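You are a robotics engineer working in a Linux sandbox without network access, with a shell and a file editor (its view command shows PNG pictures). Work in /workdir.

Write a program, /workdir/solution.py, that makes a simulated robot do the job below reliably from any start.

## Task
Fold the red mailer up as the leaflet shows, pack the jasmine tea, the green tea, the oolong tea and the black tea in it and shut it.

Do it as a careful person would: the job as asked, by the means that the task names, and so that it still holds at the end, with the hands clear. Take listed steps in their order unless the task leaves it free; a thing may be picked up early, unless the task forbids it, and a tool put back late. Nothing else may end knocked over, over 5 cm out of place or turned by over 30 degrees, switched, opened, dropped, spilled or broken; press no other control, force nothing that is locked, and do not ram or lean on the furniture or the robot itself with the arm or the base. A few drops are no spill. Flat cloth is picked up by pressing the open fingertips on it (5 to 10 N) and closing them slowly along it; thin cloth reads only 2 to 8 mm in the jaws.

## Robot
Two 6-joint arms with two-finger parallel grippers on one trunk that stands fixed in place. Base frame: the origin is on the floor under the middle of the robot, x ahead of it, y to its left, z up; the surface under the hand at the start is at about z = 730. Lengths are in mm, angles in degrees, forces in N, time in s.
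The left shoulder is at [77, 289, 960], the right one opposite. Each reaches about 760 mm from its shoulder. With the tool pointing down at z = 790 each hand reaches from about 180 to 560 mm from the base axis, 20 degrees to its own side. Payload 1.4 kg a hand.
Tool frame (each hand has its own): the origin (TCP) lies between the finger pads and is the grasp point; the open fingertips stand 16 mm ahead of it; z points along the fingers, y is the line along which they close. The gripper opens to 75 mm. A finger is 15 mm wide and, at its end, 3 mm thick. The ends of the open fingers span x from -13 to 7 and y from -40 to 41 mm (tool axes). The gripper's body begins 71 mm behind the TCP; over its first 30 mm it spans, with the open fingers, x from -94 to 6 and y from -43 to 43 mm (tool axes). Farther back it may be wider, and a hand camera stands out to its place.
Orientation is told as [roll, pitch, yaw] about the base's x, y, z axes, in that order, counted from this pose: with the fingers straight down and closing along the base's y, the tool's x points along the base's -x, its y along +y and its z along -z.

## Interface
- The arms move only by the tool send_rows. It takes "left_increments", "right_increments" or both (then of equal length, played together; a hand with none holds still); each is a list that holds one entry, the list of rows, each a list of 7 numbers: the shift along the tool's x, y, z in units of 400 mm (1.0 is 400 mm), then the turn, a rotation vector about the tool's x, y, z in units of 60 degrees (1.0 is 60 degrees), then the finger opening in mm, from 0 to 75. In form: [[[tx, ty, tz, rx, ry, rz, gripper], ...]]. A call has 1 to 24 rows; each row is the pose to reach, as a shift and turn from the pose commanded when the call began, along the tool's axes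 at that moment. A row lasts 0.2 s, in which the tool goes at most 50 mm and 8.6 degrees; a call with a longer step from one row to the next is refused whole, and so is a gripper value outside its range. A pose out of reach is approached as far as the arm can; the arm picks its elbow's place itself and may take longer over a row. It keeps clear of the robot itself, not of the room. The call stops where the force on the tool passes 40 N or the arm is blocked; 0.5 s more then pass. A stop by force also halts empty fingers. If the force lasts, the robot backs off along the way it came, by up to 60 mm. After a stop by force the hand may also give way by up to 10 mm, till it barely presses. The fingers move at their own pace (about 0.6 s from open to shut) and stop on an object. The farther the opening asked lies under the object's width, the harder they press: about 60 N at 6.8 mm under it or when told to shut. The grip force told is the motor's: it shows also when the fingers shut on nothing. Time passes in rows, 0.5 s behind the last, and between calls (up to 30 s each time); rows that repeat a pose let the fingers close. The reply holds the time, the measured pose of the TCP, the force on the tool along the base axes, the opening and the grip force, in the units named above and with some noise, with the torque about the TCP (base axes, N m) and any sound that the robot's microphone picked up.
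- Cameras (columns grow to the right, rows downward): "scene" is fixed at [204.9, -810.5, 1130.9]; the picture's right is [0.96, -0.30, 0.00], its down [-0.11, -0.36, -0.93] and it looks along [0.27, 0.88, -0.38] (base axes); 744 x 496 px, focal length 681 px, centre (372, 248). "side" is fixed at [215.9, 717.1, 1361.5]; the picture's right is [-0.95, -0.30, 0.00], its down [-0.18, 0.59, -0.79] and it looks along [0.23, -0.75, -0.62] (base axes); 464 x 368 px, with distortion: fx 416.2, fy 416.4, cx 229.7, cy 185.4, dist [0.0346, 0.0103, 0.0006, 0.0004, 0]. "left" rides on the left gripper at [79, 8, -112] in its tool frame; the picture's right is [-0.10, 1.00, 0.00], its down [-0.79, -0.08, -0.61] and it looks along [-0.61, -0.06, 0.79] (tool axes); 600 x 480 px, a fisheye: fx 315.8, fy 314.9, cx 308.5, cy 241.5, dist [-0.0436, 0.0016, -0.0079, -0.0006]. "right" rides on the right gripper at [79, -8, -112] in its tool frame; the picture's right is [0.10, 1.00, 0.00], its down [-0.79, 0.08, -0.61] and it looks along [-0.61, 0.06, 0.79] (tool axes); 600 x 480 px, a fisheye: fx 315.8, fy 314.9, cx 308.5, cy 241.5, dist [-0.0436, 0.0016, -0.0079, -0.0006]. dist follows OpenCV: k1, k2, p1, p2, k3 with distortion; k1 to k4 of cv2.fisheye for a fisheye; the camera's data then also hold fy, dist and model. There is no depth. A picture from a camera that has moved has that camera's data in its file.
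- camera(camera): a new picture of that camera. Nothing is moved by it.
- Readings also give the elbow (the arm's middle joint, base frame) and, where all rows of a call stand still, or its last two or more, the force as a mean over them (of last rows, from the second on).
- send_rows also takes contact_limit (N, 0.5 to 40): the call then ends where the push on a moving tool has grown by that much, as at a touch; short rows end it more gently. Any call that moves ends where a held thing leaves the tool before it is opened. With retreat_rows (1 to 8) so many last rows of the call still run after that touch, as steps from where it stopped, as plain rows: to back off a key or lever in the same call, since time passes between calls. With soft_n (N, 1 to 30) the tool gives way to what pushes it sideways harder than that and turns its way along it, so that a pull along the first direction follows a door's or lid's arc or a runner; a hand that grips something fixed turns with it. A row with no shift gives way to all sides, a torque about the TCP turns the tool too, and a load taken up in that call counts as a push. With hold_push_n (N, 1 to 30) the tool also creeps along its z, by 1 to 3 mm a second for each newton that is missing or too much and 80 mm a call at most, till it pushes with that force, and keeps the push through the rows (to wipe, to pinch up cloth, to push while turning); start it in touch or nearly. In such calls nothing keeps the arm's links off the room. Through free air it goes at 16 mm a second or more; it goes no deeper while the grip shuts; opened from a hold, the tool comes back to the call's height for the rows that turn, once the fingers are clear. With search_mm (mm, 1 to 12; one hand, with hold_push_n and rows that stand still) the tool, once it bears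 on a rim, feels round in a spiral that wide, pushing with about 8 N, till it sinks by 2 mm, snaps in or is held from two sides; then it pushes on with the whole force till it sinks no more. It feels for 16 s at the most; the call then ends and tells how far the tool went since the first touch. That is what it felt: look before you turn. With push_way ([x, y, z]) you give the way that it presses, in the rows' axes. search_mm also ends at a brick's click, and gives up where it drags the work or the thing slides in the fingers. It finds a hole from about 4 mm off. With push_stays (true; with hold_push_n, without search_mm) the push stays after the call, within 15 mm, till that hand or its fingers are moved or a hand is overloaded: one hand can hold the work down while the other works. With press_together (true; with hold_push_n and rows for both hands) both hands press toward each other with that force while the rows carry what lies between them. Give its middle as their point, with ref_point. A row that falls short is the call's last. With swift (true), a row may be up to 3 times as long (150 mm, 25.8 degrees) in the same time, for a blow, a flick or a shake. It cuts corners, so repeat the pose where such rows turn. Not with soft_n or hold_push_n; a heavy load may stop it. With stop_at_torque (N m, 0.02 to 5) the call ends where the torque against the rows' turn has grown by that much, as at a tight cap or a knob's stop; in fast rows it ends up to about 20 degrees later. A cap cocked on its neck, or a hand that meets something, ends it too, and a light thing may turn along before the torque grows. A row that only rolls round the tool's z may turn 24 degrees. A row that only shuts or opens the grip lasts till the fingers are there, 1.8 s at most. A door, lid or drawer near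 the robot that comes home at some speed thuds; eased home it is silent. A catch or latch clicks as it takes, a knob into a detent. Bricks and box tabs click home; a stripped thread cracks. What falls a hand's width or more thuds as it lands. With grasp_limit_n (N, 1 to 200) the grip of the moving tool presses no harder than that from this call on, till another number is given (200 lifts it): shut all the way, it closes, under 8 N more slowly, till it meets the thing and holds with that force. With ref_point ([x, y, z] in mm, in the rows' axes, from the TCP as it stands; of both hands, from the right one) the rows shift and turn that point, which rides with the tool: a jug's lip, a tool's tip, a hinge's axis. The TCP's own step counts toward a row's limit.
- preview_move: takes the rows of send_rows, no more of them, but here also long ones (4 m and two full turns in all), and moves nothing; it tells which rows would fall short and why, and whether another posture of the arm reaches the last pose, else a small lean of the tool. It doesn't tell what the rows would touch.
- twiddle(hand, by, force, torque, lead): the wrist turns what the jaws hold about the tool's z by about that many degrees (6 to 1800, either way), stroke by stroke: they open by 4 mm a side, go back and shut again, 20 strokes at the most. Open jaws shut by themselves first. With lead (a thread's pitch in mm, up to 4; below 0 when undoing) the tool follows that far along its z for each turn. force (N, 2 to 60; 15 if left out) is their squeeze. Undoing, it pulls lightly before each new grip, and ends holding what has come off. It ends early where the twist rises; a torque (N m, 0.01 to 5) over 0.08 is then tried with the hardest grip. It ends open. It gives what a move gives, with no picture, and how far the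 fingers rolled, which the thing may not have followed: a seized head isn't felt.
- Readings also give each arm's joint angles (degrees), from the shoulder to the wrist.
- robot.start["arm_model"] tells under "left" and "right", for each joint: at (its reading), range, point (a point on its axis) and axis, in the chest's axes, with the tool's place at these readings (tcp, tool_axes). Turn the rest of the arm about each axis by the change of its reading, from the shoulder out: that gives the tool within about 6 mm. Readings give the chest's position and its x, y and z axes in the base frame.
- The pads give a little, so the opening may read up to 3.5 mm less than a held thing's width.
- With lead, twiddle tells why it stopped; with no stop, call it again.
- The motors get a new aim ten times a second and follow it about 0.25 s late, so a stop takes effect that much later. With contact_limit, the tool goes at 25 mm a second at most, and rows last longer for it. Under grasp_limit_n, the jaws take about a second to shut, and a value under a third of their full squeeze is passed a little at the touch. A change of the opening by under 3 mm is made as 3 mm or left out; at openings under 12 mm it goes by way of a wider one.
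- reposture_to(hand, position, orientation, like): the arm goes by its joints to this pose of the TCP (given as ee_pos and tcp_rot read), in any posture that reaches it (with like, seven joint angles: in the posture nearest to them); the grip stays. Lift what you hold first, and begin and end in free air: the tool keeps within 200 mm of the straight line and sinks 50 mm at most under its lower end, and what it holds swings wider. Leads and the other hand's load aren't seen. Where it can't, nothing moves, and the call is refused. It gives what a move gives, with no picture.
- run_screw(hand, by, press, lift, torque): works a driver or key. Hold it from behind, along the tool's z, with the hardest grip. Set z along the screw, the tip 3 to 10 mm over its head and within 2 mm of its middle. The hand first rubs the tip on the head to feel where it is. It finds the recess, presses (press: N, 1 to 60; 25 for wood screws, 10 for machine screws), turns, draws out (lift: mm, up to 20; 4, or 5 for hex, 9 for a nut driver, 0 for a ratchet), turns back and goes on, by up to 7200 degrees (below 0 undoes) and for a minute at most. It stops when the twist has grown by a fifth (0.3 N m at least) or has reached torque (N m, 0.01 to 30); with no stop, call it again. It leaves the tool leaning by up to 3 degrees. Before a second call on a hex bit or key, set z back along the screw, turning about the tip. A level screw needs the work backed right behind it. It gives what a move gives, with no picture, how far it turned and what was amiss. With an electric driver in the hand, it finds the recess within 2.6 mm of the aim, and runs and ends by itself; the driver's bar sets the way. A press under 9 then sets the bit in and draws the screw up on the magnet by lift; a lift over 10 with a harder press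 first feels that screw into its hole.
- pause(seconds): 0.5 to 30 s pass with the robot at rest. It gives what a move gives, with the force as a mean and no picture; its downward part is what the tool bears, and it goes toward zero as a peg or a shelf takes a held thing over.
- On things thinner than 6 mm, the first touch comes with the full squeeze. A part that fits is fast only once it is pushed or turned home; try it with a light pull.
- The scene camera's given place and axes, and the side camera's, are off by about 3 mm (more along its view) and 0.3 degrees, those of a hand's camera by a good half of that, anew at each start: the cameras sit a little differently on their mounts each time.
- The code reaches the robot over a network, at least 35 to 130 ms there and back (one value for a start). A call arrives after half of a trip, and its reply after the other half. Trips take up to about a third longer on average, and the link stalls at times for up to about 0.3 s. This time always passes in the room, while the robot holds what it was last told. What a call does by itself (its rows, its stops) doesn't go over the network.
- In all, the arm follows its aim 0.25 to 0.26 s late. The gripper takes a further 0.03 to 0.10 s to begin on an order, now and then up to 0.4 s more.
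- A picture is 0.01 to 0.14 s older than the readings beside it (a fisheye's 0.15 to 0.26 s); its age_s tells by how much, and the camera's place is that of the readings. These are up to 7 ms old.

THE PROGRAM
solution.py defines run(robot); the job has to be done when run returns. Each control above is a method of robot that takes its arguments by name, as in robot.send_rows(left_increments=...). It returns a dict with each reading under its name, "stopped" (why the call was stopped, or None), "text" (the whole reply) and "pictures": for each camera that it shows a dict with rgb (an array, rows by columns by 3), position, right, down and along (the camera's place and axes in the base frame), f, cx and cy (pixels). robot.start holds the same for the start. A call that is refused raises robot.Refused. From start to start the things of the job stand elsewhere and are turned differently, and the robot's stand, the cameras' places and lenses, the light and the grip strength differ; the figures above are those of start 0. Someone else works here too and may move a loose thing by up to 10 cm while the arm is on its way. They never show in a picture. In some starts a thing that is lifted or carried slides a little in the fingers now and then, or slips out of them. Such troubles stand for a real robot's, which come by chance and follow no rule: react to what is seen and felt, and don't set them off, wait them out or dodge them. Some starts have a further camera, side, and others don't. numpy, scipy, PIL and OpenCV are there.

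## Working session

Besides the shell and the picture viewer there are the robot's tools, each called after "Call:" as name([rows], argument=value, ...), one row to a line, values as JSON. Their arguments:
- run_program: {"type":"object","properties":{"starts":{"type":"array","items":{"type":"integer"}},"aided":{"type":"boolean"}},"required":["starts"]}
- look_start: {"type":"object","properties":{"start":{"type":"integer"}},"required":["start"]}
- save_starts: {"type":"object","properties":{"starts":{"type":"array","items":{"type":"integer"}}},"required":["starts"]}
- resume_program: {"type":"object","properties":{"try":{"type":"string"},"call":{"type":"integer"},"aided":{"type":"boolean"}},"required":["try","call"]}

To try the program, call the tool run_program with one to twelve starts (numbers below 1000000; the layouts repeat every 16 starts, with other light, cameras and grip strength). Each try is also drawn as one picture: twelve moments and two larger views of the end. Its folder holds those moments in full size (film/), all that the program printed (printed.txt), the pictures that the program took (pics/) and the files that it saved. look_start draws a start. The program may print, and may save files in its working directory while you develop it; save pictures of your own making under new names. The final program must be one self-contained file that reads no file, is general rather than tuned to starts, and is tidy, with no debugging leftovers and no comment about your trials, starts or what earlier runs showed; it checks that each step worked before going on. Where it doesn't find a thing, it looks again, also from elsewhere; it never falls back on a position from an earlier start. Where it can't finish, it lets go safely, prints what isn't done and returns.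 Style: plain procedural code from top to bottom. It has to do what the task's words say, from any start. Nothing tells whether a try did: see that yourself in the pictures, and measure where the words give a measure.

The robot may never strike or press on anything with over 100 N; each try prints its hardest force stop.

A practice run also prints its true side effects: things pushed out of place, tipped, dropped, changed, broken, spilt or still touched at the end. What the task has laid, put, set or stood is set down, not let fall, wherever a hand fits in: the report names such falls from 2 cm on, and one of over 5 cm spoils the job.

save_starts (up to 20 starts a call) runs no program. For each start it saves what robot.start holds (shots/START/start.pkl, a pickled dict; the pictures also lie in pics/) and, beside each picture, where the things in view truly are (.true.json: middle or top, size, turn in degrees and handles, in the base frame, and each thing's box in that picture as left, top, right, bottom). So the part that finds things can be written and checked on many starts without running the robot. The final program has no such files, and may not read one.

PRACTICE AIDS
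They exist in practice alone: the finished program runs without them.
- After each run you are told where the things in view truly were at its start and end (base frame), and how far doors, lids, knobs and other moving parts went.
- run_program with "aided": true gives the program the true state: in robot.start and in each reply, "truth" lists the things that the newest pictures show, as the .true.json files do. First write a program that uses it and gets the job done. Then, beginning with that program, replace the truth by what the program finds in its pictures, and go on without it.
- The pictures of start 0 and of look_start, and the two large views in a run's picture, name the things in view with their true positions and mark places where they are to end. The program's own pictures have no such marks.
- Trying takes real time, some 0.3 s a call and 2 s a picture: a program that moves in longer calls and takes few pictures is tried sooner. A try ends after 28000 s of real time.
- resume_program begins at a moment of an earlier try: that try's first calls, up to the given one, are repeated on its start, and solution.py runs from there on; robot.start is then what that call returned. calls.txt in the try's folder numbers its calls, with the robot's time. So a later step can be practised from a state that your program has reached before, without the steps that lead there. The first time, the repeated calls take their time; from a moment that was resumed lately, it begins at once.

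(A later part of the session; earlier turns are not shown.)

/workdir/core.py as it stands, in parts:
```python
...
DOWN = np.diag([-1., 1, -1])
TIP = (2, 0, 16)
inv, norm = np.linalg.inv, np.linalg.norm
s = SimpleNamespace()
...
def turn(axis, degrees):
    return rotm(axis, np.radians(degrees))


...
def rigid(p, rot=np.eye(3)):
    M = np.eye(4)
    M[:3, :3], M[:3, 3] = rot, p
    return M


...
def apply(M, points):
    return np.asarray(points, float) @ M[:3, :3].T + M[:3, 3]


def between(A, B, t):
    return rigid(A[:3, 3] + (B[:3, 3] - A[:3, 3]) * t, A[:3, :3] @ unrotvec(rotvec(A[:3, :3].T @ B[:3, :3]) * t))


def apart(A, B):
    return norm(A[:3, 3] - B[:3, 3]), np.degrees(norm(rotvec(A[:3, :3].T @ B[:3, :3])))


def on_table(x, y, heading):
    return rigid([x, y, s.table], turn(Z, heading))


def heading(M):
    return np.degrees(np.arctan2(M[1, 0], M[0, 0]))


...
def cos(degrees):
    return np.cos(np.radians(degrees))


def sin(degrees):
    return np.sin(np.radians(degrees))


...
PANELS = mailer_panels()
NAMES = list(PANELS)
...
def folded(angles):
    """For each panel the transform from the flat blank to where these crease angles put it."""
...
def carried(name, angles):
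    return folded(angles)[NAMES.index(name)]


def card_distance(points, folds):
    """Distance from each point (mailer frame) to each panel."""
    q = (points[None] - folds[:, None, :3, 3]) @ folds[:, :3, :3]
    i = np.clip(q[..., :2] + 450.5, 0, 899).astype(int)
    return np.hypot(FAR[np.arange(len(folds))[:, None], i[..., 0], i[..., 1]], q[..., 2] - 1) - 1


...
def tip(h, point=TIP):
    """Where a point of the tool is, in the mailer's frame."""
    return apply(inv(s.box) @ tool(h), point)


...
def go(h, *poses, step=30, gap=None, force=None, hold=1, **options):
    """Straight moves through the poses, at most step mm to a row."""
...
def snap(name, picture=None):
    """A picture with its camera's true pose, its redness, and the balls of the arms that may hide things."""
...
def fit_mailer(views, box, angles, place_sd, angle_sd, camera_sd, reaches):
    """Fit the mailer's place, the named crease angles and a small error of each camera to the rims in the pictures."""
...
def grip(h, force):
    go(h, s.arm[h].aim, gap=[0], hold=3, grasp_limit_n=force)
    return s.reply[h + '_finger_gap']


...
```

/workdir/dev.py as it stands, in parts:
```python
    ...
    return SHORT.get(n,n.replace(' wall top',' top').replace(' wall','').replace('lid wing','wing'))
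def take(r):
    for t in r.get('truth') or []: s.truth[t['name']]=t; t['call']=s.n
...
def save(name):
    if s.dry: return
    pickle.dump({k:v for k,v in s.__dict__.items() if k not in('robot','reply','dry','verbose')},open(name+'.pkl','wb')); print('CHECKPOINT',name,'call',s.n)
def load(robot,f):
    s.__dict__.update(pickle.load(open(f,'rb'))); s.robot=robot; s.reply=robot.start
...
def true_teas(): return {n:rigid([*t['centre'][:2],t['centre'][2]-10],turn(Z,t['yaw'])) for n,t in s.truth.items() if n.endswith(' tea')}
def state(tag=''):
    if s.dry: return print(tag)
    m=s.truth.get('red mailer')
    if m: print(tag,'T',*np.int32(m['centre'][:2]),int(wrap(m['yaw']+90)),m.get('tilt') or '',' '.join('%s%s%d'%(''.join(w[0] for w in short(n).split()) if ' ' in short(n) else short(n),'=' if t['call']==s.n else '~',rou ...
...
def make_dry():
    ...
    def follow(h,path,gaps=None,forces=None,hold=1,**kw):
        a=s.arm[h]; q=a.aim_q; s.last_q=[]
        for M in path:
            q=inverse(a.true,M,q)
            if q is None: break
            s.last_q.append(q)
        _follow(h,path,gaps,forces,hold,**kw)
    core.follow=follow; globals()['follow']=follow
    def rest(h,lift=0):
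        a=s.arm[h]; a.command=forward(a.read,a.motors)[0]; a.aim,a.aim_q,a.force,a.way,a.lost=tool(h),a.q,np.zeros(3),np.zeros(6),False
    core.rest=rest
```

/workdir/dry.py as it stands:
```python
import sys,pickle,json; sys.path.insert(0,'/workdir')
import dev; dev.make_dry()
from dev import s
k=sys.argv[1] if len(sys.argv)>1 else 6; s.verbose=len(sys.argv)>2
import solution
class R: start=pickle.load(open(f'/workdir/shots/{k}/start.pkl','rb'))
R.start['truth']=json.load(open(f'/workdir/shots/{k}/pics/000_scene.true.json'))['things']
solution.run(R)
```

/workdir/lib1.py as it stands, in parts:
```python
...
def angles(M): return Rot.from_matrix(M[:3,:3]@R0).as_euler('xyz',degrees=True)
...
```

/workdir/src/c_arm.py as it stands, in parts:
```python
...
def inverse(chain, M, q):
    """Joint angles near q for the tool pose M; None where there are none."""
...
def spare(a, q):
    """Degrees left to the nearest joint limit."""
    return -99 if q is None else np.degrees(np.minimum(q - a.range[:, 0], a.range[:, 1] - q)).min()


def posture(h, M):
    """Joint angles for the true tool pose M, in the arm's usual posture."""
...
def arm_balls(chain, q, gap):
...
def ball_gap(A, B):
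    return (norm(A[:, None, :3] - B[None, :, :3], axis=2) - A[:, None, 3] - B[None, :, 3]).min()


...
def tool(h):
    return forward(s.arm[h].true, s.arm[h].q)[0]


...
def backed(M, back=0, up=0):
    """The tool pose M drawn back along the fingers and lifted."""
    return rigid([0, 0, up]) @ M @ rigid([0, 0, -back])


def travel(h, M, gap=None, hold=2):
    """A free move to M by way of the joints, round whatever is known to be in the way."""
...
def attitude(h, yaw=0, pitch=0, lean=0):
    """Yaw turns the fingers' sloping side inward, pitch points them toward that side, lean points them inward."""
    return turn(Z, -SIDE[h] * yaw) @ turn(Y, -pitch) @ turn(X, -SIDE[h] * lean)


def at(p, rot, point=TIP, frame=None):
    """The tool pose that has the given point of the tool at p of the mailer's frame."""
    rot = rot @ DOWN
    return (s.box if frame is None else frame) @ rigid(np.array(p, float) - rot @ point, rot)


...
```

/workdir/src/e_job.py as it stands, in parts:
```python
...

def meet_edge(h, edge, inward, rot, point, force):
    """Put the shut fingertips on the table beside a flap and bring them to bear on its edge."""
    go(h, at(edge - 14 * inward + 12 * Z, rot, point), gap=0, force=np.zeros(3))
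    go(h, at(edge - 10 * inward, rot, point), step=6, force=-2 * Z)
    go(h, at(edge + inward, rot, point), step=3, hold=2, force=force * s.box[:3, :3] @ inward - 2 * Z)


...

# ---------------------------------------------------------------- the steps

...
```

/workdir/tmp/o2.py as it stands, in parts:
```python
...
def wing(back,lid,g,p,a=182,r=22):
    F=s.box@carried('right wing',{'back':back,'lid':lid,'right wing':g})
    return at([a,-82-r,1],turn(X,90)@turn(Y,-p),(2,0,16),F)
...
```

```bash
cd /workdir
cat tmp/opt.py | head -40; cat build.py; cat tmp/sc.sh; sed -n 1,30p tmp/mont.py
```

```text
import sys,pickle; sys.path.insert(0,'/workdir')
import dev; dev.make_dry()
from dev import *
class Rb: start=pickle.load(open('/workdir/shots/6/start.pkl','rb'))
begin(Rb); s.box=on_table(385,-5,-15)
def evalp(h,M,ang,gap,rmin=3.2):
    a=s.arm[h]; q=posture(h,M); m=spare(a,q)
    if q is None: return m,{'ik':-99},None
    b=arm_balls(a.true,q,gap); b=b[b[:,3]>rmin]; P=apply(inv(s.box),b[:,:3])
    d=dict(zip(NAMES,(card_distance(P,folded(ang))-b[:,3]).min(1))); d['tab']=(P[:,2]-b[:,3]).min()
    d['plat']=(np.hypot(np.maximum(b[:,0]-170,0),np.maximum(b[:,2]-850,0))-b[:,3]).min()
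    return m,d,np.c_[P,b[:,3]]
def worst(d): k=min(d,key=d.get); return k,round(float(d[k]))
import glob
src=''.join(open(f).read() for f in sorted(glob.glob('/workdir/src/[a-z]_*.py')))
open('/workdir/core.py','w').write(src)
#!/bin/bash
# sc.sh run cam from count [mont args]
d=$(ls -d /workdir/runs/$1* | head -1); c=$2; f=$3; n=$4; shift 4
python /workdir/tmp/mont.py $(ls $d/pics/*_$c.png | tail -n +$f | head -$n) "$@"
import sys,cv2,numpy as np
def mont(files,out,cols=2,w=None,crop=None,scale=1,gamma=None):
    ims=[]
    for f in files:
        im=cv2.imread(f) if isinstance(f,str) else f
        if crop: im=im[crop[1]:crop[3],crop[0]:crop[2]]
        if gamma: im=(255*(im/255.)**gamma).astype(np.uint8)
        if scale!=1: im=cv2.resize(im,None,fx=scale,fy=scale,interpolation=cv2.INTER_CUBIC if scale>1 else cv2.INTER_AREA)
        im=im.copy()
        if isinstance(f,str): cv2.putText(im,f.split('/')[-1][:-4],(3,14),0,.5,(0,255,255),1)
        ims.append(im)
    H=max(i.shape[0] for i in ims);W=max(i.shape[1] for i in ims)
    rows=(len(ims)+cols-1)//cols
    o=np.zeros((H*rows,W*cols,3),np.uint8)
    for k,i in enumerate(ims): o[k//cols*H:k//cols*H+i.shape[0],k%cols*W:k%cols*W+i.shape[1]]=i
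    cv2.imwrite(out,o)
if __name__=='__main__':
    import argparse
    a=argparse.ArgumentParser();a.add_argument('f',nargs='+');a.add_argument('-o',default='/workdir/tmp/m.png');a.add_argument('-c',type=int,default=2);a.add_argument('-s',type=float,default=1);a.add_argument('-k',type=int,nargs=4);a.add_argument('-g',type=float)
    a=a.parse_args();mont(a.f,a.o,a.c,crop=a.k,scale=a.s,gamma=a.g)
```

```bash
cd /workdir && cat >> src/c_arm.py <<'E'


def grasp(name, along, reach, slant=0, toe=1):
    """The tool round a panel of the flat blank: the tips reach mm from its crease, the fingers slanted along the crease."""
    _, p, d, _ = PANELS[name]
    d = np.array([*d, 0.])
    e = np.abs(np.cross(Z, d))
    x, z = -toe * (e * cos(slant) + d * sin(slant)), e * sin(slant) - d * cos(slant)
    rot = np.stack([x, np.cross(z, x), z], 1)
    return rigid([*p, 1] + d * reach + e * along - rot @ TIP, rot)
E
python build.py
cat > tmp/feas.py <<'E'
import sys; sys.path.insert(0,'/workdir/tmp')
from opt import *
import itertools
def score(h,steps,skip=(),rmin=3.2):
    "steps: (pose in mailer frame, angles, gap). returns margin, clearance, what, index"
    a=s.arm[h]; q=None; m=99; c=(99,'',0); mi=0
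    for i,(M,ang,gap) in enumerate(steps):
        M=s.box@M
        q=posture(h,M) if q is None else inverse(a.true,M,q)
        k=spare(a,q)
        if k<m: m=k; mi=(i,None if q is None else int(np.minimum(q-a.range[:,0],a.range[:,1]-q).argmin())+1)
        if q is None: return m,mi,c
        b=arm_balls(a.true,q,gap); b=b[b[:,3]>rmin]; P=apply(inv(s.box),b[:,:3])
        d=dict(zip(NAMES,(card_distance(P,folded(ang))-b[:,3]).min(1))); d['tab']=(P[:,2]-b[:,3]).min()
        d['plat']=(np.hypot(np.maximum(b[:,0]-170,0),np.maximum(b[:,2]-850,0))-b[:,3]).min()-8
        d['leaf']=(650+.4*P[:,2]-b[:,0]-b[:,3]).min()-8
        for n,v in d.items():
            if n not in skip and v<c[0]: c=(round(float(v),1),n,i)
    return round(float(m),1),mi,c
def swingsteps(name,G,keys,base={},gap=2):
    return [(carried(name,{**base,**k})@G,{**base,**k},gap) for k in keys]
def wrenchsteps(foot,inward,rot,rolls=(0,20,38)):
    axis=np.cross(Z,inward); side=np.sign((rot@DOWN)[:,1]@inward)
    return [(at([*foot,2],turn(axis,r)@rot,(5,side*g/2,16),np.eye(4)),{},g) for r,g in zip(rolls,(72,55,45))]
E
cat > tmp/f1.py <<'E'
from feas import *
# wing crank: best top angle for box poses
base={}
for x,y,hd in itertools.product((360,400),(-100,-20,60),(-60,-40,-20,0,20)):
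    s.box=on_table(x,y,hd); best=(0,)
    for slant,toe in itertools.product((-30,-15,0,15,30,45),(1,-1)):
        G=grasp('right wing',178,24,slant,toe)
        if score(R,swingsteps('right wing',G,[{'right wing':48}]),('right wing','lid','tab'))[0]<8: continue
        top=0
        for w in (30,60,90,105,120,130,140,150):
            ok=False
            for e in (0,15,30,45):
                m,_,c=score(R,swingsteps('right wing',G,[{'right wing':e,'back':w}]),('right wing','lid'))
                if m>8 and c[0]>5: ok=True; break
            if not ok: break
            top=w
        if top>best[0]: best=(top,slant,toe,e,m,_,c)
    wr=max((score(R,wrenchsteps((175,-74),Y,attitude(R,0,p)),NAMES+['tab'])[:2]+(p,) for p in (0,15,30)),key=lambda t:t[0])
    print(x,y,hd,best,'wrench',wr,flush=True)
E
cd tmp && time python f1.py
```

```text
360 -100 -60 (60, -30, 1, 45, 16.0, (0, 3), (-30.0, 'plat', 0)) wrench (21.6, (2, 4), 30)
360 -100 -40 (90, -30, 1, 45, -2.5, (0, 3), (-30.0, 'plat', 0)) wrench (30.4, (2, 4), 30)
360 -100 -20 (105, -15, 1, 45, -106.9, (0, 4), (-50.0, 'plat', 0)) wrench (41.0, (2, 5), 30)
360 -100 0 (60, 0, 1, 45, -33.1, (0, 4), (5.8, 'plat', 0)) wrench (43.3, (2, 5), 30)
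360 -100 20 (60, 15, 1, 45, -67.0, (0, 4), (-16.4, 'right inner', 0)) wrench (49.0, (2, 5), 30)
360 -20 -60 (60, -30, 1, 45, 29.2, (0, 5), (-30.0, 'plat', 0)) wrench (8.6, (2, 4), 30)
360 -20 -40 (90, -30, 1, 45, 15.5, (0, 3), (-30.0, 'plat', 0)) wrench (12.5, (2, 4), 30)
360 -20 -20 (105, -15, 1, 45, -49.0, (0, 3), (-50.0, 'plat', 0)) wrench (22.8, (2, 4), 30)
360 -20 0 (60, 0, 1, 45, -31.6, (0, 4), (6.6, 'plat', 0)) wrench (38.4, (2, 4), 30)
360 -20 20 (30, 30, 1, 45, -19.1, (0, 4), (-3.0, 'right top', 0)) wrench (45.9, (2, 5), 30)
360 60 -60 (60, -30, 1, 45, 28.2, (0, 5), (-30.0, 'plat', 0)) wrench (-5.8, (2, 4), 0)
360 60 -40 (105, -30, 1, 45, 7.7, (0, 5), (-30.0, 'plat', 0)) wrench (-99, (2, None), 0)
360 60 -20 (105, -15, 1, 45, -205.1, (0, 2), (-50.0, 'plat', 0)) wrench (-99, (1, None), 0)
360 60 0 (60, 0, 1, 45, -22.5, (0, 4), (11.7, 'plat', 0)) wrench (-99, (0, None), 0)
360 60 20 (30, 30, 1, 45, -12.5, (0, 4), (-3.0, 'right top', 0)) wrench (-99, (0, None), 0)
400 -100 -60 (60, -30, 1, 45, 18.0, (0, 3), (-20.0, 'plat', 0)) wrench (14.6, (2, 4), 30)
400 -100 -40 (90, -30, 1, 45, 1.9, (0, 3), (-12.4, 'plat', 0)) wrench (23.3, (2, 4), 30)
400 -100 -20 (60, 0, 1, 45, -46.4, (0, 4), (-1.1, 'plat', 0)) wrench (37.7, (2, 4), 30)
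400 -100 0 (60, 15, 1, 45, -59.1, (0, 4), (-16.4, 'right inner', 0)) wrench (43.9, (2, 5), 30)
400 -100 20 (30, 30, 1, 45, -16.1, (0, 4), (-3.0, 'right top', 0)) wrench (50.2, (2, 5), 30)
400 -20 -60 (60, -30, 1, 45, 32.0, (0, 5), (-20.0, 'plat', 0)) wrench (0.3, (2, 4), 30)
400 -20 -40 (105, -30, 1, 45, 9.3, (0, 4), (-24.3, 'plat', 0)) wrench (1.3, (2, 4), 30)
400 -20 -20 (105, -15, 1, 45, -67.6, (0, 4), (-50.0, 'plat', 0)) wrench (-99, (1, None), 0)
400 -20 0 (30, 15, 1, 45, 7.9, (0, 4), (30.1, 'right inner', 0)) wrench (-99, (0, None), 0)
400 -20 20 (30, 30, 1, 45, -11.2, (0, 4), (-3.0, 'right top', 0)) wrench (18.5, (2, 3), 30)
400 60 -60 (60, -30, 1, 45, 29.4, (0, 5), (-20.0, 'plat', 0)) wrench (-99, (2, None), 0)
400 60 -40 (130, -30, 1, 45, -104.7, (0, 3), (-73.5, 'tab', 0)) wrench (-99, (1, None), 0)
400 60 -20 (105, -15, 1, 45, -77.6, (0, 2), (-67.7, 'tab', 0)) wrench (-99, (0, None), 0)
400 60 0 (60, 15, 1, 45, -42.9, (0, 4), (-16.4, 'right inner', 0)) wrench (-99, (0, None), 0)
400 60 20 (30, 30, 1, 45, -5.2, (0, 4), (-3.0, 'right top', 0)) wrench (-99, (0, None), 0)
real	0m3.348s
user	0m3.356s
sys	0m0.108s
```

```bash
cd /workdir/tmp && python - <<'E'
import re
t=open('feas.py').read()
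t=t.replace("def score(h,steps,skip=(),rmin=3.2):","def score(h,steps,skip=(),rmin=3.2,other=None):")
t=t.replace("        for n,v in d.items():","        if other is not None: d['arm']=ball_gap(b,other)-10\n        for n,v in d.items():")
t+='''
def balls(h,M,gap=2):
    q=posture(h,s.box@M); return None if q is None else arm_balls(s.arm[h].true,q,gap)
def val(r): return min(r[0]-3,r[2][0]*1.0+3)
'''
open('feas.py','w').write(t)
E
cat > f2.py <<'E'
from feas import *
base={'left top':25,'left inner':25}
GL=carried('left inner',base)@grasp('left inner',0,26,0,1)
for x,y,hd in itertools.product((350,390),(-90,-50,-10),(-45,-30,-15)):
    s.box=on_table(x,y,hd); o=balls(L,GL)
    print(x,y,hd,'L',score(L,[(GL,base,2)],('left inner','tab'))[0],end=' | ')
    def best(c): 
        r=max(c,key=lambda t:val(t[0])); return '%d %s %s'%(val(r[0]),r[1:],r[0][2][1] if r[0][0]-3>r[0][2][0]+3 else r[0][1])
    sk=('right wing','lid')
    print('wr',best([(score(R,wrenchsteps((175,-74),Y,attitude(R,0,p)),NAMES+['tab'],other=o),p) for p in (0,15,30)]),end=' | ')
    print('c1',best([(score(R,swingsteps('right wing',grasp('right wing',178,26,sl),[{'right wing':48}]+[{'right wing':e+(48-e)*max(0,1-w/60),'back':w} for w in (30,60,80,100)],base),sk,other=o),sl,e) for sl in (-30,-15,0) for e in (0,15,30)]),end=' | ')
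    print('c2',best([(score(R,swingsteps('right wing',grasp('right wing',185,26,sl,toe),[{'right wing':e+(28-e)*max(0,(100-w)/60),'back':w} for w in (40,70,100,125,150)],base),sk,other=o),sl,e,toe) for sl in (-60,-45,-30) for e in (0,15,30) for toe in (1,-1)]),end=' | ')
    print('fw',best([(score(R,wrenchsteps((-48,v),X,attitude(R,yaw,p)),NAMES+['tab'],other=o),yaw,p,v) for p in (0,15,30) for yaw in (90,-90) for v in (-50,)]),end=' | ')
    print('fc',best([(score(R,swingsteps('front',grasp('front',v,30,sl,toe),[{'front':w} for w in (46,70,100,120,140)],base),('front',),other=o),sl,v,toe) for sl in (-15,0,15,30) for v in (-60,-35) for toe in (1,-1)]),flush=True)
E
python f2.py
```

```text
350 -90 -45 L -99 | wr 24 (30,) (2, 4) | c1 -10 (-30, 0) plat | c2 -28 (-60, 0, 1) plat | fw 6 (90, 0, -50) plat | fc -14 (-15, -60, 1) plat
350 -90 -30 L 19.3 | wr 33 (30,) (2, 4) | c1 6 (-30, 0) (0, 4) | c2 -28 (-60, 0, 1) plat | fw 18 (90, 0, -50) plat | fc -14 (-15, -60, 1) plat
350 -90 -15 L 48.0 | wr 38 (30,) (2, 5) | c1 9 (-15, 0) (2, 5) | c2 -42 (-30, 0, -1) (4, 4) | fw 22 (90, 15, -50) plat | fc -18 (-15, -35, 1) (4, 4)
350 -50 -45 L -99 | wr 16 (30,) (2, 4) | c1 -10 (-30, 0) plat | c2 -28 (-60, 0, 1) plat | fw 6 (90, 0, -50) plat | fc -14 (-15, -60, 1) plat
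350 -50 -30 L 18.5 | wr 23 (30,) (2, 4) | c1 5 (-30, 0) (4, 3) | c2 -28 (-60, 0, 1) plat | fw 18 (90, 0, -50) plat | fc -14 (-15, -60, 1) plat
350 -50 -15 L 47.7 | wr 33 (30,) (2, 4) | c1 8 (-15, 0) (2, 5) | c2 -63 (-45, 0, 1) (4, 4) | fw 22 (90, 15, -50) plat | fc -19 (-15, -60, 1) plat
350 -10 -45 L -99 | wr 7 (30,) (2, 4) | c1 -10 (-30, 0) plat | c2 -28 (-60, 0, 1) plat | fw 6 (90, 0, -50) plat | fc -14 (-15, -60, 1) plat
350 -10 -30 L 16.5 | wr 12 (30,) (2, 4) | c1 6 (-30, 0) (4, 3) | c2 -28 (-60, 0, 1) plat | fw 18 (90, 0, -50) plat | fc -14 (-15, -60, 1) plat
350 -10 -15 L 43.3 | wr 22 (30,) (2, 4) | c1 8 (-15, 0) (2, 5) | c2 -33 (-45, 0, 1) plat | fw 22 (90, 15, -50) plat | fc -26 (0, -35, 1) plat
390 -90 -45 L -99 | wr 17 (30,) (2, 4) | c1 1 (-30, 0) (4, 3) | c2 -27 (-60, 0, 1) plat | fw 34 (90, 0, -50) (2, 4) | fc -6 (-15, -60, 1) plat
390 -90 -30 L -99 | wr 26 (30,) (2, 4) | c1 8 (-15, 0) (4, 3) | c2 -27 (-60, 0, 1) plat | fw 39 (90, 15, -50) plat | fc -9 (30, -35, 1) plat
390 -90 -15 L 42.1 | wr 38 (30,) (2, 4) | c1 -43 (0, 15) (4, 4) | c2 -38 (-30, 0, -1) plat | fw 27 (90, 30, -50) (0, 3) | fc -1 (15, -35, 1) plat
390 -50 -45 L -99 | wr 8 (30,) (2, 4) | c1 3 (-30, 0) (4, 3) | c2 -27 (-60, 0, 1) plat | fw 35 (90, 0, -50) (2, 4) | fc -6 (-15, -60, 1) (4, 4)
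390 -50 -30 L -99 | wr 15 (30,) (2, 4) | c1 5 (-15, 0) (4, 3) | c2 -27 (-60, 0, 1) plat | fw 39 (90, 15, -50) plat | fc -9 (30, -35, 1) plat
390 -50 -15 L 38.9 | wr 26 (30,) (2, 4) | c1 -17 (0, 0) (4, 4) | c2 -47 (-30, 0, -1) plat | fw 32 (90, 30, -50) (0, 3) | fc -2 (15, -35, 1) (4, 4)
390 -10 -45 L -99 | wr -1 (30,) (2, 4) | c1 6 (-30, 0) (4, 3) | c2 -27 (-60, 0, 1) plat | fw 34 (90, 0, -50) (2, 4) | fc -11 (0, -35, 1) plat
390 -10 -30 L -99 | wr 0 (30,) (2, 4) | c1 9 (-30, 0) (0, 4) | c2 -27 (-60, 0, 1) plat | fw 39 (90, 15, -50) plat | fc -9 (30, -35, 1) plat
390 -10 -15 L 34.9 | wr -102 (0,) (1, None) | c1 -18 (0, 0) (4, 4) | c2 -27 (-45, 0, 1) (4, 4) | fw 38 (90, 30, -50) (2, 5) | fc -4 (15, -35, 1) (4, 4)
```

```bash
cd /workdir && python - <<'E'
t=open('src/e_job.py').read()
a=t.index('def meet_edge'); b=t.index('# ---------------------------------------------------------------- the steps')
open('old/friction_lift.py','w').write(t[a:b])
t=t[:a]+'''def survey(cameras, place=(4, 4, 2), bent=None, reaches=(12, 8, 6, 4, 3)):
    """Look, and bring the mailer's place and the named creases (name: how unsure) up to date."""
    fit = fit_mailer([snap(c) for c in cameras], s.box, s.angles, place, bent or {}, (1, .3), reaches)
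    s.box, s.angles = fit.box, fit.angles
    return fit


def curl(side, degrees):
    return {side + ' top': degrees / 2, side + ' inner': degrees / 2}


def settle(h, point=TIP):
    """Take out what the hand stands off its aim."""
    a = s.arm[h]
    for _ in range(2):
        miss = apply(a.aim, point) - apply(tool(h), point)
        if norm(miss) < 1.2:
            return
        aim, aim_q = a.aim, a.aim_q
        follow(h, [rigid(miss * .8) @ aim], hold=1)
        a.aim, a.aim_q = aim, aim_q


def wrench(h, foot, inward, width, rot, rolls, push=20, squeeze=8):
    """Crease a flat flap with one hand: a fingertip pins the card at foot and the other finger lifts the flap's edge."""
    axis, side = np.cross(Z, inward), np.sign((rot @ DOWN)[:, 1] @ inward)

    def pose(roll, gap, up=0):
        return at([*foot, 2 + up], turn(axis, roll) @ rot, (5, side * gap / 2, 16))

    travel(h, pose(0, 72, 25), 72)
    for top in rolls:
        go(h, pose(-1.6, 72, 2), step=8, gap=[72])
        go(h, pose(-1.6, 72), force=-push * Z, lever=(2, side * 28, 16), hold=2)
        trace('open', h, (5, side * 37, 16))
        go(h, pose(-1.6, width), gap=[0], lever=(2, side * 28, 16), hold=5, grasp_limit_n=squeeze)
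        for roll in (top / 2, top):
            gap = s.reply[h + '_finger_gap']
            trace('roll', h, (5, side * (gap / 2 + 1), 16))
            if gap < .55 * width:
                break
            go(h, pose(roll, gap), lever=(5, side * gap / 2, 16), hold=0)
        trace('top', h, (5, side * (s.reply[h + '_finger_gap'] / 2 + 1), 16))
        go(h, pose(roll, 72, 3), gap=[72], force=np.zeros(3), hold=2)
        go(h, pose(0, 72, 6), hold=0)


def trace(*what):
    pass


'''+t[b:]
open('src/e_job.py','w').write(t)
t=open('dev.py').read()
t+='''
def trace(tag,h=None,point=TIP):
    if s.dry: return
    if h: print(tag,h[0],tip(h,point),'g',s.reply[h+'_finger_gap'],s.reply[h+'_gripper_force'],'F',s.reply[h+'_wrist_force'],end=' ')
    state('' if h else tag)
core.trace=trace
_survey=core.survey
def survey(cameras,*a,**k):
    if s.dry: return
    fit=_survey(cameras,*a,**k)
    print('survey',s.box[:2,3],'%.1f q %.2f n %d'%(heading(s.box),fit.quality,fit.count),{n:'%.0f+-%.0f'%(s.angles[n],v) for n,v in fit.sd.items()},end=' '); state(); return fit
core.survey=survey
'''
t=t.replace("    core.rest=rest\n","    core.rest=rest; globals()['rest']=rest\n    s.dry_gap=True\n")
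open('dev.py','w').write(t)
E
python build.py
cat > tmp/f3.py <<'E'
from feas import *
lay=[(413,-2,2),(333,-17,-17),(425,-145,22),(396,21,0),(296,-53,-9),(415,71,-30),(377,-31,2),(512,68,125),(325,32,-28),(412,-80,3),(429,-10,-14),(363,-151,23),(406,-111,13),(429,10,-22),(336,-97,-28),(349,-144,-27)]
for k,l in enumerate(lay):
    s.box=on_table(*l); out=[]
    for yaw in (0,180):
      for p in (0,20,35):
        r=score(L,wrenchsteps((0,152),-Y,attitude(L,yaw,p),(0,25,48)),NAMES+['tab']); out.append((int(val(r)),yaw,p))
    g=[]
    for toe in (1,-1):
      for sl in (-20,0,20,35):
        r=score(L,swingsteps('left inner',grasp('left inner',0,30,sl,toe),[{'left inner':c} for c in (45,90,135)]),NAMES); g.append((int(val(r)),toe,sl))
    print(k,l,sorted(out)[::-1][:3],sorted(g)[::-1][:3])
E
cd tmp; python f3.py
```

```text
0 (413, -2, 2) [(28, 0, 35), (25, 0, 20), (-8, 0, 0)] [(25, 1, 35), (21, 1, 20), (-17, 1, 0)]
1 (333, -17, -17) [(34, 0, 20), (29, 0, 35), (14, 0, 0)] [(30, 1, 20), (22, 1, 35), (10, 1, 0)]
2 (425, -145, 22) [(-102, 180, 35), (-102, 180, 20), (-102, 180, 0)] [(-102, 1, 35), (-102, 1, 20), (-102, 1, 0)]
3 (396, 21, 0) [(35, 0, 20), (28, 0, 35), (4, 0, 0)] [(30, 1, 20), (24, 1, 35), (0, 1, 0)]
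4 (296, -53, -9) [(4, 0, 0), (-6, 0, 20), (-24, 0, 35)] [(0, 1, 0), (-13, 1, 20), (-27, 1, 35)]
5 (415, 71, -30) [(45, 0, 35), (41, 0, 20), (27, 0, 0)] [(28, 1, 35), (19, 1, 20), (-43, -1, 35)]
6 (377, -31, 2) [(29, 0, 35), (19, 0, 20), (-7, 0, 0)] [(16, 1, 35), (15, 1, 20), (-13, 1, 0)]
7 (512, 68, 125) [(34, 180, 20), (31, 180, 35), (-58, 0, 0)] [(30, -1, -20), (-56, 1, -20), (-102, 1, 35)]
8 (325, 32, -28) [(36, 0, 0), (35, 0, 20), (31, 0, 35)] [(30, 1, 20), (28, 1, 35), (14, 1, 0)]
9 (412, -80, 3) [(26, 0, 35), (0, 0, 20), (-28, 180, 0)] [(20, 1, 35), (-11, 1, 20), (-18, -1, 35)]
10 (429, -10, -14) [(34, 0, 20), (32, 0, 35), (-61, 180, 0)] [(30, 1, 20), (28, 1, 35), (-60, -1, 35)]
11 (363, -151, 23) [(-102, 180, 35), (-102, 180, 20), (-102, 180, 0)] [(-102, 1, 35), (-102, 1, 20), (-102, 1, 0)]
12 (406, -111, 13) [(-5, 0, 35), (-102, 180, 35), (-102, 180, 20)] [(-11, -1, 20), (-13, -1, 35), (-102, 1, 35)]
13 (429, 10, -22) [(38, 0, 35), (35, 0, 20), (10, 0, 0)] [(30, 1, 20), (28, 1, 35), (-68, -1, 20)]
14 (336, -97, -28) [(34, 0, 20), (31, 0, 35), (-60, 180, 0)] [(30, 1, 20), (28, 1, 35), (-58, -1, 35)]
15 (349, -144, -27) [(30, 0, 35), (27, 0, 20), (-54, 180, 0)] [(28, 1, 35), (21, 1, 20), (-50, -1, 20)]
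```

```bash
cd /workdir && cat > solution.py <<'E'
import sys; sys.path.insert(0,'/workdir')
from dev import *
@guarded
def run(robot):
    load(robot,'/workdir/runs/039_start6/c1.pkl')
    wrench(L,(0,151),-Y,62,attitude(L,0,25),(46,46,46))
    trace('end')
    go(L,at([0,215,60],attitude(L,0,30,20)))
    survey(('scene',L),bent={'left top':10,'left inner':20})
    save('c2')
E
python dry.py 6
```

```text
(no output)
```

Call:
resume_program(try="039_start6", call=34, aided=true)

```text
start 6: the program ran to its end; ended at 95 s after 24 calls; force stops 0; side effects: none; picture: runs/052_start6/film.png
truly, at the start (base frame, mm): red mailer middle [377.0, -31.0, 731.0], turned -88.0 degrees; jasmine tea middle [469.0, 258.0, 740.0], turned -90.0 degrees; red mailer inside top [381.0, -31.0, 732.0], turned -88.0 degrees; green tea middle [577.0, -320.0, 740.0], turned -141.0 degrees; oolong tea middle [625.0, 261.0, 740.0], turned 128.0 degrees; black tea middle [279.0, -320.0, 740.0], turned -158.0 degrees; red mailer right outer wall middle [381.0, -153.0, 731.0], turned to -0.0 degrees (shut 90.0, open 0.0); red mailer right wall top middle [382.0, -185.0, 731.0], turned to 0.0 degrees (shut 90.0, open 0.0); red mailer right front ear middle [296.0, -148.0, 731.0], turned to -0.0 degrees (shut 90.0, open 0.0); red mailer right inner wall middle [383.0, -216.0, 731.0], turned to 0.0 degrees (shut 90.0, open 0.0); red mailer left front ear middle [289.0, 80.0, 731.0], turned to -0.0 degrees (shut 90.0, open 0.0); red mailer right back ear middle [464.0, -142.0, 731.0], turned to 0.0 degrees (shut 90.0, open 0.0); red mailer front wall middle [291.0, -34.0, 731.0], turned to 0.0 degrees (shut 90.0, open 0.0); red mailer left outer wall middle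 [373.0, 90.0, 731.0], turned to -0.0 degrees (shut 90.0, open 0.0); red mailer left wall top middle [371.0, 122.0, 731.0], turned to 0.0 degrees (shut 90.0, open 0.0); red mailer back wall middle [462.0, -28.0, 731.0], turned to -0.0 degrees (shut 90.0, open 0.0)
truly, at the end (base frame, mm): red mailer middle [378.0, -26.0, 731.0], turned -87.0 degrees; jasmine tea middle [469.0, 258.0, 740.0], turned -90.0 degrees; red mailer inside top [382.0, -26.0, 733.0], turned -87.0 degrees; green tea middle [577.0, -320.0, 740.0], turned -141.0 degrees; oolong tea middle [625.0, 261.0, 740.0], turned 128.0 degrees; black tea middle [279.0, -320.0, 740.0], turned -158.0 degrees; red mailer left inner wall middle [370.0, 154.0, 748.0], turned to 34.9 degrees (shut 90.0, open 0.0); red mailer left wall top middle [371.0, 127.0, 731.0], turned to 0.9 degrees (shut 90.0, open 0.0); red mailer left outer wall middle [372.0, 95.0, 731.0], turned to -0.0 degrees (shut 90.0, open 0.0); red mailer left front ear middle [289.0, 84.0, 731.0], turned to 0.0 degrees (shut 90.0, open 0.0); red mailer left back ear middle [457.0, 92.0, 731.0], turned to 0.0 degrees (shut 90.0, open 0.0); red mailer left lid wing middle [544.0, 85.0, 731.0], turned to 0.0 degrees (shut 90.0, open 0.0); red mailer front wall middle [293.0, -30.0, 731.0], turned to 0.0 degrees (shut 90.0, open 0.0); red mailer back wall middle [463.0, -22.0, 731.0], turned to -0.0 degrees (shut 90.0, open 0.0); red mailer right inner wall middle [386.0, -211.0, 731.0], turned to 0.0 degrees (shut 90.0, open 0.0); red mailer lid middle [547.0, -18.0, 731.0], turned to 0.0 degrees (shut 90.0, open 0.0)
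truly, parts that move: red mailer right outer wall turns from 90 (shut) to 0 (open) degrees: -0 at the start, -0 to -0 on the way, -0 at the end; red mailer right wall top turns from 90 (shut) to 0 (open) degrees: 0 at the start, 0 to 0 on the way, 0 at the end; red mailer right front ear turns from 90 (shut) to 0 (open) degrees: -0 at the start, -0 to -0 on the way, -0 at the end; red mailer right inner wall turns from 90 (shut) to 0 (open) degrees: 0 at the start, 0 to 0 on the way, 0 at the end; red mailer left front ear turns from 90 (shut) to 0 (open) degrees: -0 at the start, -0 to -0 on the way, 0 at the end; red mailer right back ear turns from 90 (shut) to 0 (open) degrees: 0 at the start, 0 to 0 on the way, 0 at the end; red mailer front wall turns from 90 (shut) to 0 (open) degrees: 0 at the start, 0 to 0 on the way, 0 at the end; red mailer left outer wall turns from 90 (shut) to 0 (open) degrees: -0 at the start, -0.1 to 0.9 on the way, -0 at the end
open l [ -9.5 153.9  -2.7] g 69.4 0.1 F [-2.1, 0.7, 24.4]  T 377 -31 2  
roll l [ -7.6 156.6  -0.8] g 57.7 10.7 F [-2.6, 3.2, 24.4]  T 377 -31 2  
roll l [ -4.9 152.6   1. ] g 57.1 7.6 F [-2.6, 2.7, 23.4]  T 377 -31 2  lt=4 li=22
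top l [ -5.  153.6   1.4] g 51.2 16.6 F [-2.2, 3.4, 21.9]  T 377 -33 2  li=49
open l [ -8.2 152.7  -1.8] g 72.2 0.4 F [-2.7, -1.4, 25.4]  T 379 -30 3  li=19
roll l [ -6.1 153.6  -0.3] g 59.9 5.3 F [-2.2, 3.6, 23.0]  T 379 -28 3  li=19
roll l [ -4.  154.2   1.3] g 53.2 5.4 F [-0.2, 1.9, 21.1]  T 379 -30 3  lt=2 li=45
top l [ -3.7 153.2  -0.1] g 50.4 6.9 F [-2.3, 2.8, 22.2]  T 379 -30 3  li=71
open l [ -8.  154.3  -2.3] g 72.2 0.1 F [-1.9, -0.8, 24.3]  T 381 -30 4  li=31
roll l [ -6.6 155.   -0.7] g 52.1 5.6 F [-0.9, 1.9, 23.0]  T 381 -28 4  li=34
roll l [ -2.8 152.8   1. ] g 32.5 0.0 F [-1.5, 0.4, 21.0]  T 379 -27 2  lt=10 li=74
top l [ -2.8 152.8   1. ] g 32.5 0.0 F [-1.5, 0.4, 21.0]  T 379 -27 2  lt=10 li=74
end T 378 -26 3  li=35
survey [380.3 -26.9] 2.7 q 0.95 n 337 {'left top': '8+-4', 'left inner': '28+-4'}  T 378 -26 3  li=35
CHECKPOINT c2 call 58
```

```bash
cd /workdir && python - <<'E'
t=open('src/e_job.py').read()
t=t.replace("""        go(h, pose(-1.6, 72, 2), step=8, gap=[72])
""","""        go(h, pose(-1.6, 72, -1), step=8, gap=[72])
""")
t=t.replace('''def trace(*what):''','''def mixed(first, last, t):
    return {n: first.get(n, 0) * (1 - t) + last.get(n, first.get(n, 0)) * t for n in {**first, **last}}


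def take(h, name, G, angles, way, gap=40, force=40):
    """Bring the open jaws round a panel from the given way (mailer frame) and grip it; the creases then stand at angles."""
    M = s.box @ carried(name, {**s.angles, **angles}) @ G
    outside = rigid(s.box[:3, :3] @ way) @ M
    travel(h, backed(outside, up=15), gap)
    go(h, outside, M, step=10, hold=2)
    settle(h)
    trace('take', h)
    grip(h, force)
    s.angles.update(angles)
    s.arm[h].holds = name, G
    trace('took', h)


def swing(h, angles, box=None, hold=1, **options):
    """Bend creases to these angles, and slide the mailer to box, by the panel that the hand holds."""
    name, G = s.arm[h].holds
    box = s.box if box is None else box
    bend = sum(abs(v - s.angles.get(n, 0)) for n, v in angles.items())
    count = int(max(bend / 7, *np.divide(apart(s.box, box), (20, 4)))) + 1
    follow(h, [between(s.box, box, t) @ carried(name, mixed(s.angles, angles, t)) @ G for t in np.arange(1, count + 1) / count],
           hold=hold, **options)
    s.box = box
    s.angles.update(angles)
    trace('swung', h)


def let_go(h, way, gap=40):
    """Open the jaws and draw them away (mailer frame)."""
    go(h, s.arm[h].aim, gap=[gap], force=np.zeros(3), hold=1)
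    go(h, rigid(s.box[:3, :3] @ way) @ s.arm[h].aim, step=15, hold=0)


def trace(*what):''')
open('src/e_job.py','w').write(t)
E
python build.py
cat > tmp/f4.py <<'E'
from feas import *
base={'left top':10,'left inner':45}
def best(c): 
    r=max(c,key=lambda t:val(t[0])); return '%d %s %s'%(val(r[0]),r[1:],r[0][2][1] if r[0][0]-3>r[0][2][0]+3 else r[0][1])
GL=carried('left inner',base)@grasp('left inner',0,26,25,1)
for x,y,hd in itertools.product((350,375,400),(-80,-40,0),(-25,-12,0)):
    s.box=on_table(x,y,hd); o=balls(L,GL)
    print(x,y,hd,'L',score(L,[(GL,base,2)],('left inner','tab'))[0],end=' | ')
    sk=('right wing','lid')
    print('sw',best([(score(R,wrenchsteps((0,-152),Y,attitude(R,0,p),(0,25,46)),NAMES+['tab'],other=o),p) for p in (0,12,25,35)]),end=' | ')
    print('sc',best([(score(R,swingsteps('right inner',grasp('right inner',0,28,sl),[{'right inner':c} for c in (45,90,125)]),NAMES,other=o),sl) for sl in (-12,0,12,25,35)]),end=' | ')
    print('wr',best([(score(R,wrenchsteps((175,-74),Y,attitude(R,0,p)),NAMES+['tab'],other=o),p) for p in (15,25,35)]),end=' | ')
    print('c1',best([(score(R,swingsteps('right wing',grasp('right wing',178,26,sl),[{'right wing':48}]+[{'right wing':e+(48-e)*max(0,1-w/60),'back':w} for w in (30,60,80,100)],{**base,'front':88}),sk,other=o),sl,e) for sl in (-30,-22,-15,-8,0) for e in (0,10)]),end=' | ')
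    print('fw',best([(score(R,wrenchsteps((-48,-50),X,attitude(R,90,p)),NAMES+['tab'],other=o),p) for p in (0,15,30)]),flush=True)
E
cd tmp; python f4.py
```

```text
350 -80 -25 L 53.0 | sw 6 (0,) plat | sc -12 (-12,) plat | wr 35 (35,) (2, 5) | c1 8 (-22, 0) (4, 3) | fw 25 (0,) plat
350 -80 -12 L 44.1 | sw 19 (0,) (2, 4) | sc 15 (0,) plat | wr 36 (35,) (2, 5) | c1 7 (-8, 10) (4, 5) | fw 23 (15,) plat
350 -80 0 L 28.9 | sw 40 (12,) (2, 5) | sc 30 (0,) tab | wr 41 (25,) (2, 5) | c1 -75 (0, 0) (4, 6) | fw 23 (30,) (0, 3)
350 -40 -25 L 50.7 | sw 6 (0,) plat | sc -12 (-12,) plat | wr 32 (35,) (2, 4) | c1 5 (-22, 0) (4, 3) | fw 25 (0,) plat
350 -40 -12 L 42.5 | sw 12 (0,) (2, 4) | sc 15 (0,) plat | wr 35 (35,) (2, 5) | c1 8 (-15, 10) (4, 3) | fw 23 (15,) plat
350 -40 0 L 26.5 | sw 32 (12,) (2, 4) | sc 30 (12,) tab | wr 37 (35,) (2, 5) | c1 -45 (0, 10) (4, 4) | fw 28 (30,) (0, 3)
350 0 -25 L 48.8 | sw 3 (0,) (2, 4) | sc -12 (-12,) plat | wr 20 (35,) (2, 4) | c1 9 (-30, 0) tab | fw 23 (0,) (2, 4)
350 0 -12 L 42.4 | sw 9 (12,) plat | sc 13 (0,) (2, 4) | wr 32 (35,) (2, 4) | c1 8 (-15, 0) (2, 5) | fw 23 (15,) plat
350 0 0 L 25.9 | sw 23 (12,) (2, 4) | sc 30 (12,) tab | wr 36 (35,) (2, 5) | c1 -10 (0, 0) (4, 4) | fw 33 (30,) plat
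375 -80 -25 L 52.5 | sw 12 (0,) (2, 4) | sc 11 (-12,) plat | wr 35 (35,) (2, 5) | c1 10 (-22, 0) (0, 4) | fw 33 (15,) plat
375 -80 -12 L 50.6 | sw 29 (12,) (2, 4) | sc 23 (0,) (2, 4) | wr 36 (35,) (2, 5) | c1 7 (-8, 10) (2, 5) | fw 25 (15,) (2, 4)
375 -80 0 L 34.8 | sw 39 (12,) (2, 5) | sc 30 (12,) tab | wr 39 (35,) (2, 5) | c1 -102 (-30, 0) (0, None) | fw 23 (30,) (2, 4)
375 -40 -25 L 50.5 | sw 6 (0,) (2, 4) | sc 7 (-12,) (2, 4) | wr 28 (35,) (2, 4) | c1 11 (-22, 0) (4, 3) | fw 33 (15,) plat
375 -40 -12 L 49.1 | sw 21 (12,) (2, 4) | sc 17 (12,) plat | wr 35 (35,) (2, 5) | c1 3 (-8, 10) (4, 4) | fw 30 (30,) (0, 3)
375 -40 0 L 32.6 | sw 34 (25,) (0, 3) | sc 30 (12,) tab | wr 37 (35,) (2, 5) | c1 -10 (0, 0) (4, 5) | fw 26 (30,) (2, 4)
375 0 -25 L 48.7 | sw 2 (12,) plat | sc 1 (-12,) (2, 4) | wr 15 (35,) (2, 4) | c1 11 (-22, 0) (4, 3) | fw 33 (15,) plat
375 0 -12 L 49.0 | sw 12 (12,) (2, 4) | sc 17 (12,) plat | wr 28 (35,) (2, 4) | c1 4 (-8, 0) (2, 5) | fw 37 (30,) (0, 3)
375 0 0 L 32.0 | sw 35 (25,) (2, 5) | sc 29 (12,) (2, 4) | wr 36 (35,) (2, 5) | c1 -5 (0, 0) (4, 4) | fw 27 (30,) (2, 4)
400 -80 -25 L 52.2 | sw 17 (12,) (2, 4) | sc 12 (0,) plat | wr 35 (35,) (2, 5) | c1 8 (-15, 0) (2, 5) | fw 33 (15,) (2, 4)
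400 -80 -12 L 57.4 | sw 29 (25,) (0, 3) | sc 30 (12,) tab | wr 36 (35,) (2, 5) | c1 -11 (0, 0) (4, 4) | fw 31 (30,) (0, 3)
400 -80 0 L 40.8 | sw 39 (12,) (2, 5) | sc 30 (12,) tab | wr 39 (35,) (2, 5) | c1 -102 (-30, 0) (0, None) | fw 18 (30,) (2, 4)
400 -40 -25 L 50.3 | sw 10 (12,) (2, 4) | sc 10 (0,) (2, 4) | wr 24 (35,) (2, 4) | c1 10 (-15, 0) (2, 5) | fw 35 (30,) (0, 3)
400 -40 -12 L 55.5 | sw 32 (25,) (0, 3) | sc 26 (12,) (2, 4) | wr 35 (35,) (2, 5) | c1 -12 (0, 0) (4, 4) | fw 36 (30,) (0, 3)
400 -40 0 L 38.8 | sw 34 (25,) (2, 5) | sc 30 (12,) tab | wr 38 (35,) (2, 5) | c1 -102 (-30, 0) (0, None) | fw 20 (30,) (2, 4)
400 0 -25 L 48.6 | sw 5 (25,) plat | sc 4 (0,) (2, 4) | wr 6 (35,) (2, 4) | c1 16 (-22, 0) (0, 4) | fw 38 (30,) (2, 5)
400 0 -12 L 52.8 | sw 23 (25,) (2, 4) | sc 18 (12,) (2, 4) | wr 19 (35,) (2, 4) | c1 4 (-8, 0) (2, 5) | fw 38 (30,) (2, 5)
400 0 0 L 38.3 | sw 34 (25,) (2, 5) | sc 28 (25,) tab | wr 24 (35,) (2, 3) | c1 -102 (-30, 0) (0, None) | fw 21 (30,) (2, 4)
```

```bash
cd /workdir && cat > solution.py <<'E'
import sys; sys.path.insert(0,'/workdir')
from dev import *
@guarded
def run(robot):
    load(robot,'/workdir/runs/052_start6/c2.pkl'); s.teas=true_teas()
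    s.angles={'left inner':35}
    take(L,'left inner',grasp('left inner',0,26,25),{'left inner':46},(0,36,0))
    swing(L,{'left inner':60,'left top':20},on_table(380,-40,-6))
    swing(L,{'left inner':80,'left top':55})
    swing(L,{'left inner':40,'left top':15})
    survey(('scene',R),bent={'left top':10,'left inner':10})
    save('c3')
    wrench(R,(0,-151),Y,62,attitude(R,0,18),(46,46))
    go(R,at([0,-215,60],attitude(R,0,30,20)))
    s.angles['right inner']=28
    survey(('scene',R),bent={'right top':5,'right inner':15})
    take(R,'right inner',grasp('right inner',0,26,12),{'right inner':46},(0,-36,0))
    swing(R,{'right inner':80,'right top':55})
    swing(R,{'right inner':40,'right top':20})
    let_go(R,(0,-25,35))
    survey(('scene',R),bent={'right top':10,'right inner':15})
    save('c4')
    wrench(R,(-50,-50),X,64,attitude(R,90,25),(24,34,34))
    s.angles['front']=22
    go(R,at([-110,-50,70],attitude(R,90,25)))
    survey(('scene',R),bent={'front':15})
    save('c5')
E
python dry.py 6
```

```text
Traceback (most recent call last):
  File "/workdir/dry.py", line 8, in <module>
    solution.run(R)
    ~~~~~~~~~~~~^^^
  File "/workdir/dev.py", line 47, in run
    try: main(robot)
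         ~~~~^^^^^^^
  File "/workdir/solution.py", line 7, in run
    take(L,'left inner',grasp('left inner',0,26,25),{'left inner':46},(0,36,0))
    ~~~~^^^^^^^^^^^^^^^^^^^^^^^^^^^^^^^^^^^^^^^^^^^^^^^^^^^^^^^^^^^^^^^^^^^^^^^
TypeError: take() takes 1 positional argument but 5 were given
```

```bash
cd /workdir && sed -i 's/^def take(r):/def take_truth(r):/; s/^    take(r)$/    take_truth(r)/' dev.py && python dry.py 6
```

```text
    grip 765 left marg 29 [  7.  33. 146. -34.  57.  29.] {'mailer': -2}
    swing 840 left marg 33 [ 26.  27. 125.   3.  91.  20.] {'mailer': -4}
    swing 840 left marg 31 [ 50.  58.  79.  56. 140.  36.] {'mailer': -6}
    swing 840 left marg 42 [ 12.  32. 133. -14.  63.  20.] {'mailer': -6}
    swing 840 right marg 19 [ 39.  57.  82.  68. 131.  48.] {'mailer': -5}
    swing 840 right marg 30 [  0.  26. 134.   5.  64.  13.] {'mailer': -6}
```

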